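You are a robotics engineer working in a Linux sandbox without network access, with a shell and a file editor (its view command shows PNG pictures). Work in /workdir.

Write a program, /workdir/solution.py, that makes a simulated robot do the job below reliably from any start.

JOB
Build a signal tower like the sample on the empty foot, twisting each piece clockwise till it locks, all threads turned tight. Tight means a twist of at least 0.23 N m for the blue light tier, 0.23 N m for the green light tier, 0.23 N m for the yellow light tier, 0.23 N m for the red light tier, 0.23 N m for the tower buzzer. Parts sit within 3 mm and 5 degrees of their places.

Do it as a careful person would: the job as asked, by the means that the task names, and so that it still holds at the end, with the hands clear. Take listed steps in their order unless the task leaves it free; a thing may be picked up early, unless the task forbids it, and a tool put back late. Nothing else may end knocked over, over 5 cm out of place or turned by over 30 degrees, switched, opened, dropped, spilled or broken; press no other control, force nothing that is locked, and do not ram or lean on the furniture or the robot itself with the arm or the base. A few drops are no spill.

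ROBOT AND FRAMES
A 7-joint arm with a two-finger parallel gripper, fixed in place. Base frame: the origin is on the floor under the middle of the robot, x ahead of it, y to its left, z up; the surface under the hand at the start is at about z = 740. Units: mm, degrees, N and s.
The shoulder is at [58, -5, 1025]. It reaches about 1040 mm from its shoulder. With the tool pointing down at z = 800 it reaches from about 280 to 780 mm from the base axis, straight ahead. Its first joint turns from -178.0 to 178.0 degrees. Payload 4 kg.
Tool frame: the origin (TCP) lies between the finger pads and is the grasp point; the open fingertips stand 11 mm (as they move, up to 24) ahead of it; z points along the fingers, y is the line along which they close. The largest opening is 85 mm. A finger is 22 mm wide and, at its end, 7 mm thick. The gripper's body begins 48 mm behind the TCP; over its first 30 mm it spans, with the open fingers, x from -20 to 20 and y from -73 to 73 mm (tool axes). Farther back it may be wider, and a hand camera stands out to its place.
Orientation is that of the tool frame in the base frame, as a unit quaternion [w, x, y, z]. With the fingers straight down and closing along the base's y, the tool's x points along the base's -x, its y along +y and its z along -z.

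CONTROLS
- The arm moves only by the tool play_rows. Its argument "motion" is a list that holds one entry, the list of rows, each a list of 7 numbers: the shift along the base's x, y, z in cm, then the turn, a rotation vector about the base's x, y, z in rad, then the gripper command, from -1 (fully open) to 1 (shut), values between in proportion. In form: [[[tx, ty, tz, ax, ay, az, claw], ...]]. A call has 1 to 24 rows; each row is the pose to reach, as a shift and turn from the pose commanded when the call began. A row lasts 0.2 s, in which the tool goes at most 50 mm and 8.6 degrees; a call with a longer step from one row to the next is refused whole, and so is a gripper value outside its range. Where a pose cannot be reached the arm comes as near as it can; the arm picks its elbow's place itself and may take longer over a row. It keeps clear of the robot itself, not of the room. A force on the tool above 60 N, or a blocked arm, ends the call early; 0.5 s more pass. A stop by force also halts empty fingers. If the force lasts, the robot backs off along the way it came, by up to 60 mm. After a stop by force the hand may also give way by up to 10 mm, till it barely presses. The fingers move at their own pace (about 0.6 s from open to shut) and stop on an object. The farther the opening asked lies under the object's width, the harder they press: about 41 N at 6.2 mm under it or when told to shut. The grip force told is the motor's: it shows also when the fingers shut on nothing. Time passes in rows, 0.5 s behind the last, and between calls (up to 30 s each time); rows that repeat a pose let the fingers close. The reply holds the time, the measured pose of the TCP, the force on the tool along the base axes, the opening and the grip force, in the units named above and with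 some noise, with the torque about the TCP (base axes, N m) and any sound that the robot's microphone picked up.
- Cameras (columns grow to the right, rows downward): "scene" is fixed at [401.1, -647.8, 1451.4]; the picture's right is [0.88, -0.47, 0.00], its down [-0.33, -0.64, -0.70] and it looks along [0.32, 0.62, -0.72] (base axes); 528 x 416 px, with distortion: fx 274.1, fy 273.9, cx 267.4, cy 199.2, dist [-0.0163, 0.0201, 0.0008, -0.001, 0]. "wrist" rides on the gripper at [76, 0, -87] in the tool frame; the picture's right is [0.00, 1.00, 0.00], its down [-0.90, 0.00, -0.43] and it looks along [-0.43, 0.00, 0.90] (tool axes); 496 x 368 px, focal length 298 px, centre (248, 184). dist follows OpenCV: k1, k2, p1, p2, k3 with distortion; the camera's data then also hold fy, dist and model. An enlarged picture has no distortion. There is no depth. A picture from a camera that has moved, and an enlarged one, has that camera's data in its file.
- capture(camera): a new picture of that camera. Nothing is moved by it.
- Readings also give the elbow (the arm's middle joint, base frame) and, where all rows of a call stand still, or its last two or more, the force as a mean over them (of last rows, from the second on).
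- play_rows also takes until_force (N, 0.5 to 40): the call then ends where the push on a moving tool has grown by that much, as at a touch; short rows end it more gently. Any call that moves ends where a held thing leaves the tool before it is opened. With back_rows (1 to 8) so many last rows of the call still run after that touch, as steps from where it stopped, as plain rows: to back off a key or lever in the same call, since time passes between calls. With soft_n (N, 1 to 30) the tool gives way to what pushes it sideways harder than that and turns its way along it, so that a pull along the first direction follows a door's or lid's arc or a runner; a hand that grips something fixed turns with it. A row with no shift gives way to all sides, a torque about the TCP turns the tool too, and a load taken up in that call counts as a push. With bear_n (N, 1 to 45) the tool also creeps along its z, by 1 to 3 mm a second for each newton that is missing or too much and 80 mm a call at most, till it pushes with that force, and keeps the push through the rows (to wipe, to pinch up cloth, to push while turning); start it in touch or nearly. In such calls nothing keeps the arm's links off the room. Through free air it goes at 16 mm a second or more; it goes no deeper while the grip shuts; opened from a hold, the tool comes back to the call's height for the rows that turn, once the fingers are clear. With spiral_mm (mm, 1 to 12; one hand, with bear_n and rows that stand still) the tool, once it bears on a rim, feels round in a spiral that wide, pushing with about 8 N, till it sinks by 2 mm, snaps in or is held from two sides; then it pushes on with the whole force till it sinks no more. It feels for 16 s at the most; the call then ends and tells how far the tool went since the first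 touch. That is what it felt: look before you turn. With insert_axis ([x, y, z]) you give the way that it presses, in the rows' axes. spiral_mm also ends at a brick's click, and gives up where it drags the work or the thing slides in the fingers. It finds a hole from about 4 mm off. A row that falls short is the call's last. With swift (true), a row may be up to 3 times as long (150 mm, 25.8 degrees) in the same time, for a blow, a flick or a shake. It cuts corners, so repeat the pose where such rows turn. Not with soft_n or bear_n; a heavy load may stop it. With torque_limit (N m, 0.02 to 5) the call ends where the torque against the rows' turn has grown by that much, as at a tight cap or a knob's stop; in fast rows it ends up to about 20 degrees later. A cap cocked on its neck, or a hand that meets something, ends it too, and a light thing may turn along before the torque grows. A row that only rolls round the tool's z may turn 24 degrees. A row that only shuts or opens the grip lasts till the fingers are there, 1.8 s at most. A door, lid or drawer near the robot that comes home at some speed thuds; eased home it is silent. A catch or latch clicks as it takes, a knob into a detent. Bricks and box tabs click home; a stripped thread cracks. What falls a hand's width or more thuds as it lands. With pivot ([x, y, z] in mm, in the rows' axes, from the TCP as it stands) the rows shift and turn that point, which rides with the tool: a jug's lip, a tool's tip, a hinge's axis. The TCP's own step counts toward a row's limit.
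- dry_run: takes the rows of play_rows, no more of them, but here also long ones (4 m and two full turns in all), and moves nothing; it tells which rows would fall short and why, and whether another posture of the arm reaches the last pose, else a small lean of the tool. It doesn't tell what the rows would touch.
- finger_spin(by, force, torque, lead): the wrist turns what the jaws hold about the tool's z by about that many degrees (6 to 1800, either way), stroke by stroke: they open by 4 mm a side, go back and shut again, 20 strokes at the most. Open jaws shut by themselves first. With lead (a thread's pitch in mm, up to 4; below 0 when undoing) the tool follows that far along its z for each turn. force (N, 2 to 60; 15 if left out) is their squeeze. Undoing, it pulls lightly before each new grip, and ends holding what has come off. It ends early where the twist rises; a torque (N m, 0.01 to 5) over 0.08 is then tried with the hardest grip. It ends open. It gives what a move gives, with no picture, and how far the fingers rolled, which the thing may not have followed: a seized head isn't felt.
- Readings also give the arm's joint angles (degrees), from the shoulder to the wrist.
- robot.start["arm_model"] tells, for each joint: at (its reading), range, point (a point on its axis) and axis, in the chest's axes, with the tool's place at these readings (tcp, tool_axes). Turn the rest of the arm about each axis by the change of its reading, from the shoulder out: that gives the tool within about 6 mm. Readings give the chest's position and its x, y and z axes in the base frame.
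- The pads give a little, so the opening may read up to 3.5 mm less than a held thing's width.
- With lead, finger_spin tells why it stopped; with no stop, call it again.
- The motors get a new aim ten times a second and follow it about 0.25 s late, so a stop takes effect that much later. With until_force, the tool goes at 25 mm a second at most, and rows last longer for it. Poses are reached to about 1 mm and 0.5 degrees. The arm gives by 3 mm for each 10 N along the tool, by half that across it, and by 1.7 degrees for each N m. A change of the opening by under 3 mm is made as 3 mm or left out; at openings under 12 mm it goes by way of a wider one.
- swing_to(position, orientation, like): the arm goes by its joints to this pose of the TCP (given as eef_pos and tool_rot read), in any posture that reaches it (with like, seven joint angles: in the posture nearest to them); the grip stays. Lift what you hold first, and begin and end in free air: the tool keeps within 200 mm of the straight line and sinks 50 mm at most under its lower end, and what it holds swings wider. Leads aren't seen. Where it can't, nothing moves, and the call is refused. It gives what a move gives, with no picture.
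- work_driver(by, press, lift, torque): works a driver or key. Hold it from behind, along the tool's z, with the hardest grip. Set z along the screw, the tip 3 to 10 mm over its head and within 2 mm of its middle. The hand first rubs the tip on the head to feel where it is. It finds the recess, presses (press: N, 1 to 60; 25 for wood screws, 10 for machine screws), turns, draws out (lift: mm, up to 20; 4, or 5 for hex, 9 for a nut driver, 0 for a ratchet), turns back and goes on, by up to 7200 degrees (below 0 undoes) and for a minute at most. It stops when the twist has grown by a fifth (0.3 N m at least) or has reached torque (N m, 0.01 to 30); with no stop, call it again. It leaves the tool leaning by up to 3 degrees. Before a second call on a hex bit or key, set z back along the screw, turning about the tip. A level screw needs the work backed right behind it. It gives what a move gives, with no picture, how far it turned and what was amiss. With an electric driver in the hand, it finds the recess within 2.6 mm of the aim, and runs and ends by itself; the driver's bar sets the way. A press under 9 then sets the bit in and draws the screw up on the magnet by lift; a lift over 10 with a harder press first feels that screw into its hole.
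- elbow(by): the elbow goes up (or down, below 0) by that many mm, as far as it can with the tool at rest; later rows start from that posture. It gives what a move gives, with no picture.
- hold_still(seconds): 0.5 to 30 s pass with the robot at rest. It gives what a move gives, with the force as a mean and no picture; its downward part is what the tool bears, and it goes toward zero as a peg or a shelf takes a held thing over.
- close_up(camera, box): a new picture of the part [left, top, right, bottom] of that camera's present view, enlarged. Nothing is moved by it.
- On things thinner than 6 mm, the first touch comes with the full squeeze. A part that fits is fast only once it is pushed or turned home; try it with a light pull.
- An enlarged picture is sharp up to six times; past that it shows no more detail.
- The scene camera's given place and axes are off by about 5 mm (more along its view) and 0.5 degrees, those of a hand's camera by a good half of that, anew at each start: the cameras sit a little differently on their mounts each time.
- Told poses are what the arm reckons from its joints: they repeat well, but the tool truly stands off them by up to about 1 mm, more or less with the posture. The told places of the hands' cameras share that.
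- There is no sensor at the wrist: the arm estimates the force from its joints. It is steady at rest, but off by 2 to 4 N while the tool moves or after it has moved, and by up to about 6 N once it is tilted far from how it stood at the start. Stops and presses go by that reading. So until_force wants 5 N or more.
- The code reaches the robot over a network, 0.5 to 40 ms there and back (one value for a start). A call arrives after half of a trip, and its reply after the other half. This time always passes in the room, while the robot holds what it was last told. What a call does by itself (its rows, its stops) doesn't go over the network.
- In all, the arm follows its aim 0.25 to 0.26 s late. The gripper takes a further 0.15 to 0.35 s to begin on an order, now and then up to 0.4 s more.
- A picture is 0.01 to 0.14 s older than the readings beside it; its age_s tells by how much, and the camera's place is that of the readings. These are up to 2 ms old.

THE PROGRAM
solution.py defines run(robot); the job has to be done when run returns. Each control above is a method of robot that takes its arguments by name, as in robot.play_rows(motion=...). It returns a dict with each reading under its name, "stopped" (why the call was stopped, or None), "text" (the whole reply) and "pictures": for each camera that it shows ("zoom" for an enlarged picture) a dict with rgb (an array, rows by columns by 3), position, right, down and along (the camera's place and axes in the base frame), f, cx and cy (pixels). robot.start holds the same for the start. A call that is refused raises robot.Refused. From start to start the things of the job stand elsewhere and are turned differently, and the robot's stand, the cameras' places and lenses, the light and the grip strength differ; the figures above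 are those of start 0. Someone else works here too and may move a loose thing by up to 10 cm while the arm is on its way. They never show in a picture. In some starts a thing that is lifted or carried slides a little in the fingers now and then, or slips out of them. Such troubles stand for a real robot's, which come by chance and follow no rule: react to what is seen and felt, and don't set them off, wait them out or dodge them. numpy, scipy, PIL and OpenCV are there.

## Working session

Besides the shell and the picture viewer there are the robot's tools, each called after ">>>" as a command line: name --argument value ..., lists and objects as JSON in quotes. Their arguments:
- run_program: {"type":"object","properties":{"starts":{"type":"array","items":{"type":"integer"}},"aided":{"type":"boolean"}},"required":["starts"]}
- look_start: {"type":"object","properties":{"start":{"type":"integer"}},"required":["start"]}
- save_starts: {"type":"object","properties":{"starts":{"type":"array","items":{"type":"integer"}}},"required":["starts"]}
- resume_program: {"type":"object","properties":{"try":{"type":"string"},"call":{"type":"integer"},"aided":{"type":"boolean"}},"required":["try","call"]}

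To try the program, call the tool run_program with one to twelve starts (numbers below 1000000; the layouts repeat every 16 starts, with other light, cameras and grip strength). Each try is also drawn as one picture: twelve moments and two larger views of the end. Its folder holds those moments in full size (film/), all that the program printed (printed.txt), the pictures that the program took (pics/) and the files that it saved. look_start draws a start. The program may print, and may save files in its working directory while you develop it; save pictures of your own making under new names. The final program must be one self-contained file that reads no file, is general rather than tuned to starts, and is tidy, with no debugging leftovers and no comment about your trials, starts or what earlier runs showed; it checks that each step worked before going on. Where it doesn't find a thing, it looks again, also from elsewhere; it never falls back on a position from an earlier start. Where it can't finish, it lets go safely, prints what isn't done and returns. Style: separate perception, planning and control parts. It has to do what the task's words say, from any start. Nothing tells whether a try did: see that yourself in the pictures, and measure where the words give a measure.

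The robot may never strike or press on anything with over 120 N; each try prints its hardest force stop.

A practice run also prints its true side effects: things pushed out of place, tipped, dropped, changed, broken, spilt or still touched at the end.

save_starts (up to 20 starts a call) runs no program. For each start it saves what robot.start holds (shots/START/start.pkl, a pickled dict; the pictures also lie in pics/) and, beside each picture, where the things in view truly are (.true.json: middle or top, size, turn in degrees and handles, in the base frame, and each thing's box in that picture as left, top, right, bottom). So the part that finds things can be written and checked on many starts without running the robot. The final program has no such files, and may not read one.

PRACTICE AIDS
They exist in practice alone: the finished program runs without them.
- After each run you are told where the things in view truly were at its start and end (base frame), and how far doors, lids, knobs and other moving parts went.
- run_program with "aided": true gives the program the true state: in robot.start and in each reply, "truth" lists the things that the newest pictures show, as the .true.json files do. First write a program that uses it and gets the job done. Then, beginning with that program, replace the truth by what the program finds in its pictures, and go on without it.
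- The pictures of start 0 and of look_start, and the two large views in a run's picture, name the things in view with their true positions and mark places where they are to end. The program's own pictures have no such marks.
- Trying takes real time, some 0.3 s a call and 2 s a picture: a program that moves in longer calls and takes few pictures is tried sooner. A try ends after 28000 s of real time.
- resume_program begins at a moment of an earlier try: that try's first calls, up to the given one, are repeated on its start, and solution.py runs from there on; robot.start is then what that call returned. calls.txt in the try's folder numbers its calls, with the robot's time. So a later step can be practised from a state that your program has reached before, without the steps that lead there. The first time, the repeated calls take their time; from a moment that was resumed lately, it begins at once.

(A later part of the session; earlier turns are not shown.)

>>> run_program --starts '[610021,610022,610023,610024,610025,610026,610027,610028,610029,610030,610031,610032]' --aided false

```text
start 610021: the program ran to its end; ended at 271 s after 226 calls; force stops 0; side effects: none; picture: runs/037_start610021/film.png
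truly, at the start (base frame, mm): blue light tier middle [684.0, -74.0, 762.0], turned -153.0 degrees; green light tier middle [772.0, 100.0, 762.0], turned 2.0 degrees; yellow light tier middle [487.0, 11.0, 762.0], turned -96.0 degrees; red light tier middle [597.0, 208.0, 762.0], turned -41.0 degrees; tower buzzer middle [570.0, 331.0, 754.0], turned 15.0 degrees
truly, at the end (base frame, mm): blue light tier middle [648.0, 70.0, 806.0], turned -145.0 degrees; green light tier middle [648.0, 70.0, 844.0], turned -34.0 degrees; yellow light tier middle [648.0, 70.0, 883.0], turned -126.0 degrees; red light tier middle [648.0, 70.0, 921.0], turned -45.0 degrees; tower buzzer middle [648.0, 70.0, 951.0], turned -46.0 degrees; white light tier middle [628.0, -180.0, 762.0], turned -90.0 degrees
The tower is built and tight: blue, green, yellow, red, buzzer

start 610022: the program ran to its end; ended at 296 s after 248 calls; force stops 0; side effects: none; picture: runs/037_start610022/film.png
truly, at the start (base frame, mm): blue light tier middle [839.0, -224.0, 762.0], turned -69.0 degrees; green light tier middle [684.0, 146.0, 762.0], turned -15.0 degrees; yellow light tier middle [719.0, -143.0, 762.0], turned 124.0 degrees; red light tier middle [607.0, 183.0, 762.0], turned 11.0 degrees; tower buzzer middle [489.0, 244.0, 754.0], turned -25.0 degrees; white light tier middle [678.0, -230.0, 762.0], turned -90.0 degrees
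truly, at the end (base frame, mm): blue light tier middle [698.0, 20.0, 806.0], turned -88.0 degrees; green light tier middle [698.0, 20.0, 844.0], turned 7.0 degrees; yellow light tier middle [698.0, 20.0, 883.0], turned 107.0 degrees; red light tier middle [698.0, 20.0, 921.0], turned -44.0 degrees; tower buzzer middle [698.0, 20.0, 951.0], turned -90.0 degrees
The tower is built and tight: blue, green, yellow, red, buzzer

start 610023: the program ran to its end; ended at 276 s after 233 calls; force stops 0; side effects: none; picture: runs/037_start610023/film.png
truly, at the start (base frame, mm): blue light tier middle [77.0, -479.0, 762.0], turned -64.0 degrees; green light tier middle [323.0, -682.0, 762.0], turned 34.0 degrees; yellow light tier middle [8.0, -583.0, 762.0], turned -1.0 degrees; red light tier middle [129.0, -753.0, 762.0], turned 149.0 degrees; tower buzzer middle [442.0, -592.0, 754.0], turned 96.0 degrees
truly, at the end (base frame, mm): blue light tier middle [120.0, -598.0, 806.0], turned -96.0 degrees; green light tier middle [120.0, -598.0, 844.0], turned -17.0 degrees; yellow light tier middle [120.0, -598.0, 883.0], turned 65.0 degrees; red light tier middle [120.0, -598.0, 921.0], turned 115.0 degrees; tower buzzer middle [120.0, -598.0, 951.0], turned 33.0 degrees; white light tier middle [-130.0, -578.0, 762.0], turned 180.0 degrees
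The tower is built and tight: blue, green, yellow, red, buzzer

start 610024: the program ran to its end; ended at 266 s after 221 calls; force stops 0; side effects: none; picture: runs/037_start610024/film.png
truly, at the start (base frame, mm): blue light tier middle [664.0, -137.0, 762.0], turned -91.0 degrees; green light tier middle [631.0, 228.0, 762.0], turned 40.0 degrees; yellow light tier middle [576.0, -130.0, 762.0], turned 17.0 degrees; red light tier middle [736.0, -188.0, 762.0], turned -178.0 degrees; tower buzzer middle [788.0, 180.0, 754.0], turned -19.0 degrees
truly, at the end (base frame, mm): blue light tier middle [648.0, -30.0, 806.0], turned 109.0 degrees; green light tier middle [648.0, -30.0, 844.0], turned -24.0 degrees; yellow light tier middle [648.0, -30.0, 883.0], turned 83.0 degrees; red light tier middle [648.0, -30.0, 921.0], turned 160.0 degrees; tower buzzer middle [648.0, -30.0, 951.0], turned -70.0 degrees; white light tier middle [628.0, -280.0, 762.0], turned -90.0 degrees
The tower is built and tight: blue, green, yellow, red, buzzer

start 610025: the program ran to its end; ended at 266 s after 241 calls; force stops 0; side effects: none; picture: runs/037_start610025/film.png
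truly, at the start (base frame, mm): blue light tier middle [765.0, 23.0, 762.0], turned 109.0 degrees; green light tier middle [475.0, 302.0, 762.0], turned 95.0 degrees; yellow light tier middle [742.0, 242.0, 762.0], turned -22.0 degrees; red light tier middle [562.0, 300.0, 762.0], turned 103.0 degrees; tower buzzer middle [608.0, 404.0, 754.0], turned 9.0 degrees; white light tier middle [628.0, -80.0, 762.0], turned -90.0 degrees
truly, at the end (base frame, mm): blue light tier middle [648.0, 170.0, 806.0], turned 84.0 degrees; green light tier middle [648.0, 170.0, 844.0], turned 39.0 degrees; yellow light tier middle [648.0, 170.0, 883.0], turned -75.0 degrees; red light tier middle [648.0, 170.0, 921.0], turned 57.0 degrees; tower buzzer middle [648.0, 170.0, 951.0], turned -46.0 degrees; white light tier middle [628.0, -80.0, 762.0], turned -90.0 degrees
The tower is built and tight: blue, green, yellow, red, buzzer

start 610026: the program ran to its end; ended at 263 s after 226 calls; force stops 0; side effects: none; picture: runs/037_start610026/film.png
truly, at the start (base frame, mm): blue light tier middle [640.0, -107.0, 762.0], turned -71.0 degrees; green light tier middle [567.0, 177.0, 762.0], turned 167.0 degrees; yellow light tier middle [535.0, 4.0, 762.0], turned -43.0 degrees; red light tier middle [742.0, -86.0, 762.0], turned 113.0 degrees; tower buzzer middle [690.0, 137.0, 754.0], turned 40.0 degrees
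truly, at the end (base frame, mm): blue light tier middle [648.0, 20.0, 806.0], turned -168.0 degrees; green light tier middle [648.0, 20.0, 844.0], turned 21.0 degrees; yellow light tier middle [648.0, 20.0, 883.0], turned -77.0 degrees; red light tier middle [648.0, 20.0, 921.0], turned 116.0 degrees; tower buzzer middle [648.0, 20.0, 951.0], turned -50.0 degrees; white light tier middle [628.0, -230.0, 762.0], turned -90.0 degrees
The tower is built and tight: blue, green, yellow, red, buzzer

start 610027: the program ran to its end; ended at 260 s after 214 calls; force stops 0; side effects: none; picture: runs/037_start610027/film.png
truly, at the start (base frame, mm): blue light tier middle [847.0, -90.0, 762.0], turned -114.0 degrees; green light tier middle [754.0, 121.0, 762.0], turned 107.0 degrees; yellow light tier middle [572.0, 39.0, 762.0], turned 19.0 degrees; red light tier middle [614.0, -274.0, 762.0], turned 25.0 degrees; tower buzzer middle [730.0, -49.0, 754.0], turned -175.0 degrees; white light tier middle [628.0, -380.0, 762.0], turned -90.0 degrees
truly, at the end (base frame, mm): blue light tier middle [648.0, -130.0, 806.0], turned -155.0 degrees; green light tier middle [648.0, -130.0, 844.0], turned 51.0 degrees; yellow light tier middle [648.0, -130.0, 883.0], turned -33.0 degrees; red light tier middle [648.0, -130.0, 921.0], turned 33.0 degrees; tower buzzer middle [648.0, -130.0, 951.0], turned 112.0 degrees
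The tower is built and tight: blue, green, yellow, red, buzzer

start 610028: the program ran to its end; ended at 263 s after 226 calls; force stops 0; side effects: none; picture: runs/037_start610028/film.png
truly, at the start (base frame, mm): blue light tier middle [445.0, -138.0, 762.0], turned 114.0 degrees; green light tier middle [694.0, 137.0, 762.0], turned -118.0 degrees; yellow light tier middle [750.0, -303.0, 762.0], turned -102.0 degrees; red light tier middle [786.0, 5.0, 762.0], turned 83.0 degrees; tower buzzer middle [476.0, 81.0, 754.0], turned -40.0 degrees; white light tier middle [628.0, -280.0, 762.0], turned -90.0 degrees
truly, at the end (base frame, mm): blue light tier middle [648.0, -30.0, 806.0], turned 96.0 degrees; green light tier middle [648.0, -30.0, 844.0], turned -164.0 degrees; yellow light tier middle [648.0, -30.0, 883.0], turned -116.0 degrees; red light tier middle [648.0, -30.0, 921.0], turned 45.0 degrees; tower buzzer middle [648.0, -30.0, 951.0], turned -89.0 degrees; white light tier middle [628.0, -280.0, 762.0], turned -90.0 degrees
The tower is built and tight: blue, green, yellow, red, buzzer

start 610029: the program ran to its end; ended at 262 s after 220 calls; force stops 0; side effects: none; picture: runs/037_start610029/film.png
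truly, at the start (base frame, mm): blue light tier middle [610.0, -234.0, 762.0], turned -180.0 degrees; green light tier middle [789.0, 57.0, 762.0], turned -79.0 degrees; yellow light tier middle [872.0, -93.0, 762.0], turned -39.0 degrees; red light tier middle [639.0, 61.0, 762.0], turned -174.0 degrees; tower buzzer middle [571.0, -108.0, 754.0], turned 62.0 degrees
truly, at the end (base frame, mm): blue light tier middle [698.0, -80.0, 806.0], turned 166.0 degrees; green light tier middle [698.0, -80.0, 844.0], turned -126.0 degrees; yellow light tier middle [698.0, -80.0, 883.0], turned -45.0 degrees; red light tier middle [698.0, -80.0, 921.0], turned 138.0 degrees; tower buzzer middle [698.0, -80.0, 951.0], turned 32.0 degrees
The tower is built and tight: blue, green, yellow, red, buzzer

start 610030: the program ran to its end; ended at 298 s after 257 calls; force stops 0; side effects: none; picture: runs/037_start610030/film.png
truly, at the start (base frame, mm): blue light tier middle [111.0, -542.0, 762.0], turned 79.0 degrees; green light tier middle [384.0, -605.0, 762.0], turned 151.0 degrees; yellow light tier middle [0.0, -660.0, 762.0], turned 58.0 degrees; red light tier middle [351.0, -775.0, 762.0], turned -162.0 degrees; tower buzzer middle [507.0, -532.0, 754.0], turned -98.0 degrees; white light tier middle [-80.0, -628.0, 762.0], turned 180.0 degrees
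truly, at the end (base frame, mm): blue light tier middle [170.0, -648.0, 806.0], turned 33.0 degrees; green light tier middle [170.0, -648.0, 844.0], turned 84.0 degrees; yellow light tier middle [170.0, -648.0, 883.0], turned -5.0 degrees; red light tier middle [170.0, -648.0, 921.0], turned 148.0 degrees; tower buzzer middle [170.0, -648.0, 951.0], turned -171.0 degrees; white light tier middle [-80.0, -628.0, 762.0], turned 180.0 degrees
The tower is built and tight: blue, green, yellow, red, buzzer

start 610031: the program ran to its end; ended at 261 s after 214 calls; force stops 0; side effects: none; picture: runs/037_start610031/film.png
truly, at the start (base frame, mm): blue light tier middle [719.0, -286.0, 762.0], turned 48.0 degrees; green light tier middle [877.0, -54.0, 762.0], turned -49.0 degrees; yellow light tier middle [498.0, -67.0, 762.0], turned -13.0 degrees; red light tier middle [781.0, 83.0, 762.0], turned -118.0 degrees; tower buzzer middle [487.0, 195.0, 754.0], turned 109.0 degrees; white light tier middle [628.0, -330.0, 762.0], turned -90.0 degrees
truly, at the end (base frame, mm): blue light tier middle [648.0, -80.0, 806.0], turned 34.0 degrees; green light tier middle [648.0, -80.0, 844.0], turned -55.0 degrees; yellow light tier middle [648.0, -80.0, 883.0], turned -52.0 degrees; red light tier middle [648.0, -80.0, 921.0], turned -168.0 degrees; tower buzzer middle [648.0, -80.0, 951.0], turned 42.0 degrees
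The tower is built and tight: blue, green, yellow, red, buzzer

start 610032: the program ran to its end; ended at 276 s after 236 calls; force stops 0; side effects: none; picture: runs/037_start610032/film.png
truly, at the start (base frame, mm): blue light tier middle [566.0, -130.0, 762.0], turned 157.0 degrees; green light tier middle [608.0, 119.0, 762.0], turned 22.0 degrees; yellow light tier middle [666.0, -373.0, 762.0], turned 163.0 degrees; red light tier middle [716.0, 66.0, 762.0], turned 69.0 degrees; tower buzzer middle [784.0, -12.0, 754.0], turned -173.0 degrees; white light tier middle [628.0, -280.0, 762.0], turned -90.0 degrees
truly, at the end (base frame, mm): blue light tier middle [648.0, -30.0, 806.0], turned 75.0 degrees; green light tier middle [648.0, -30.0, 844.0], turned -28.0 degrees; yellow light tier middle [648.0, -30.0, 883.0], turned 157.0 degrees; red light tier middle [648.0, -30.0, 921.0], turned -20.0 degrees; tower buzzer middle [648.0, -30.0, 951.0], turned 154.0 degrees; white light tier middle [628.0, -280.0, 762.0], turned -90.0 degrees
The tower is built and tight: blue, green, yellow, red, buzzer
```

```bash
cd /workdir && grep -c Setback runs/03[2347]_start*/printed.txt | grep -v ':0'; grep -l "built and tight" runs/03[2347]_start*/printed.txt | wc -l; cmp solution.py runs/037_start610032/solution.py && echo final file matches
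```

```text
runs/032_start2001/printed.txt:2
runs/033_start3008/printed.txt:2
runs/033_start3014/printed.txt:1
runs/034_start47121/printed.txt:1
48
final file matches
```

View /workdir/runs/037_start610032/film.png

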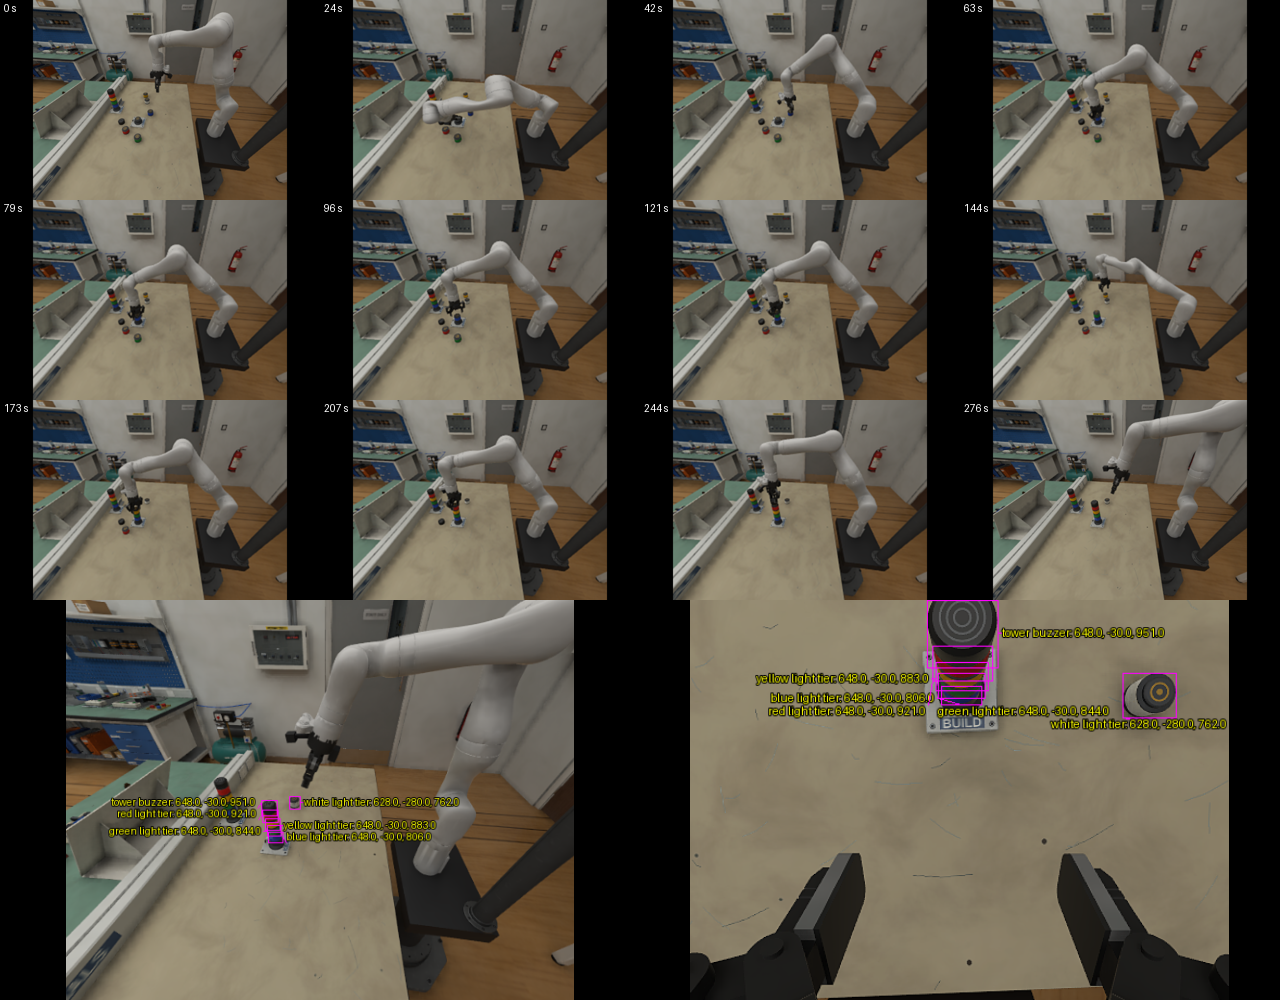

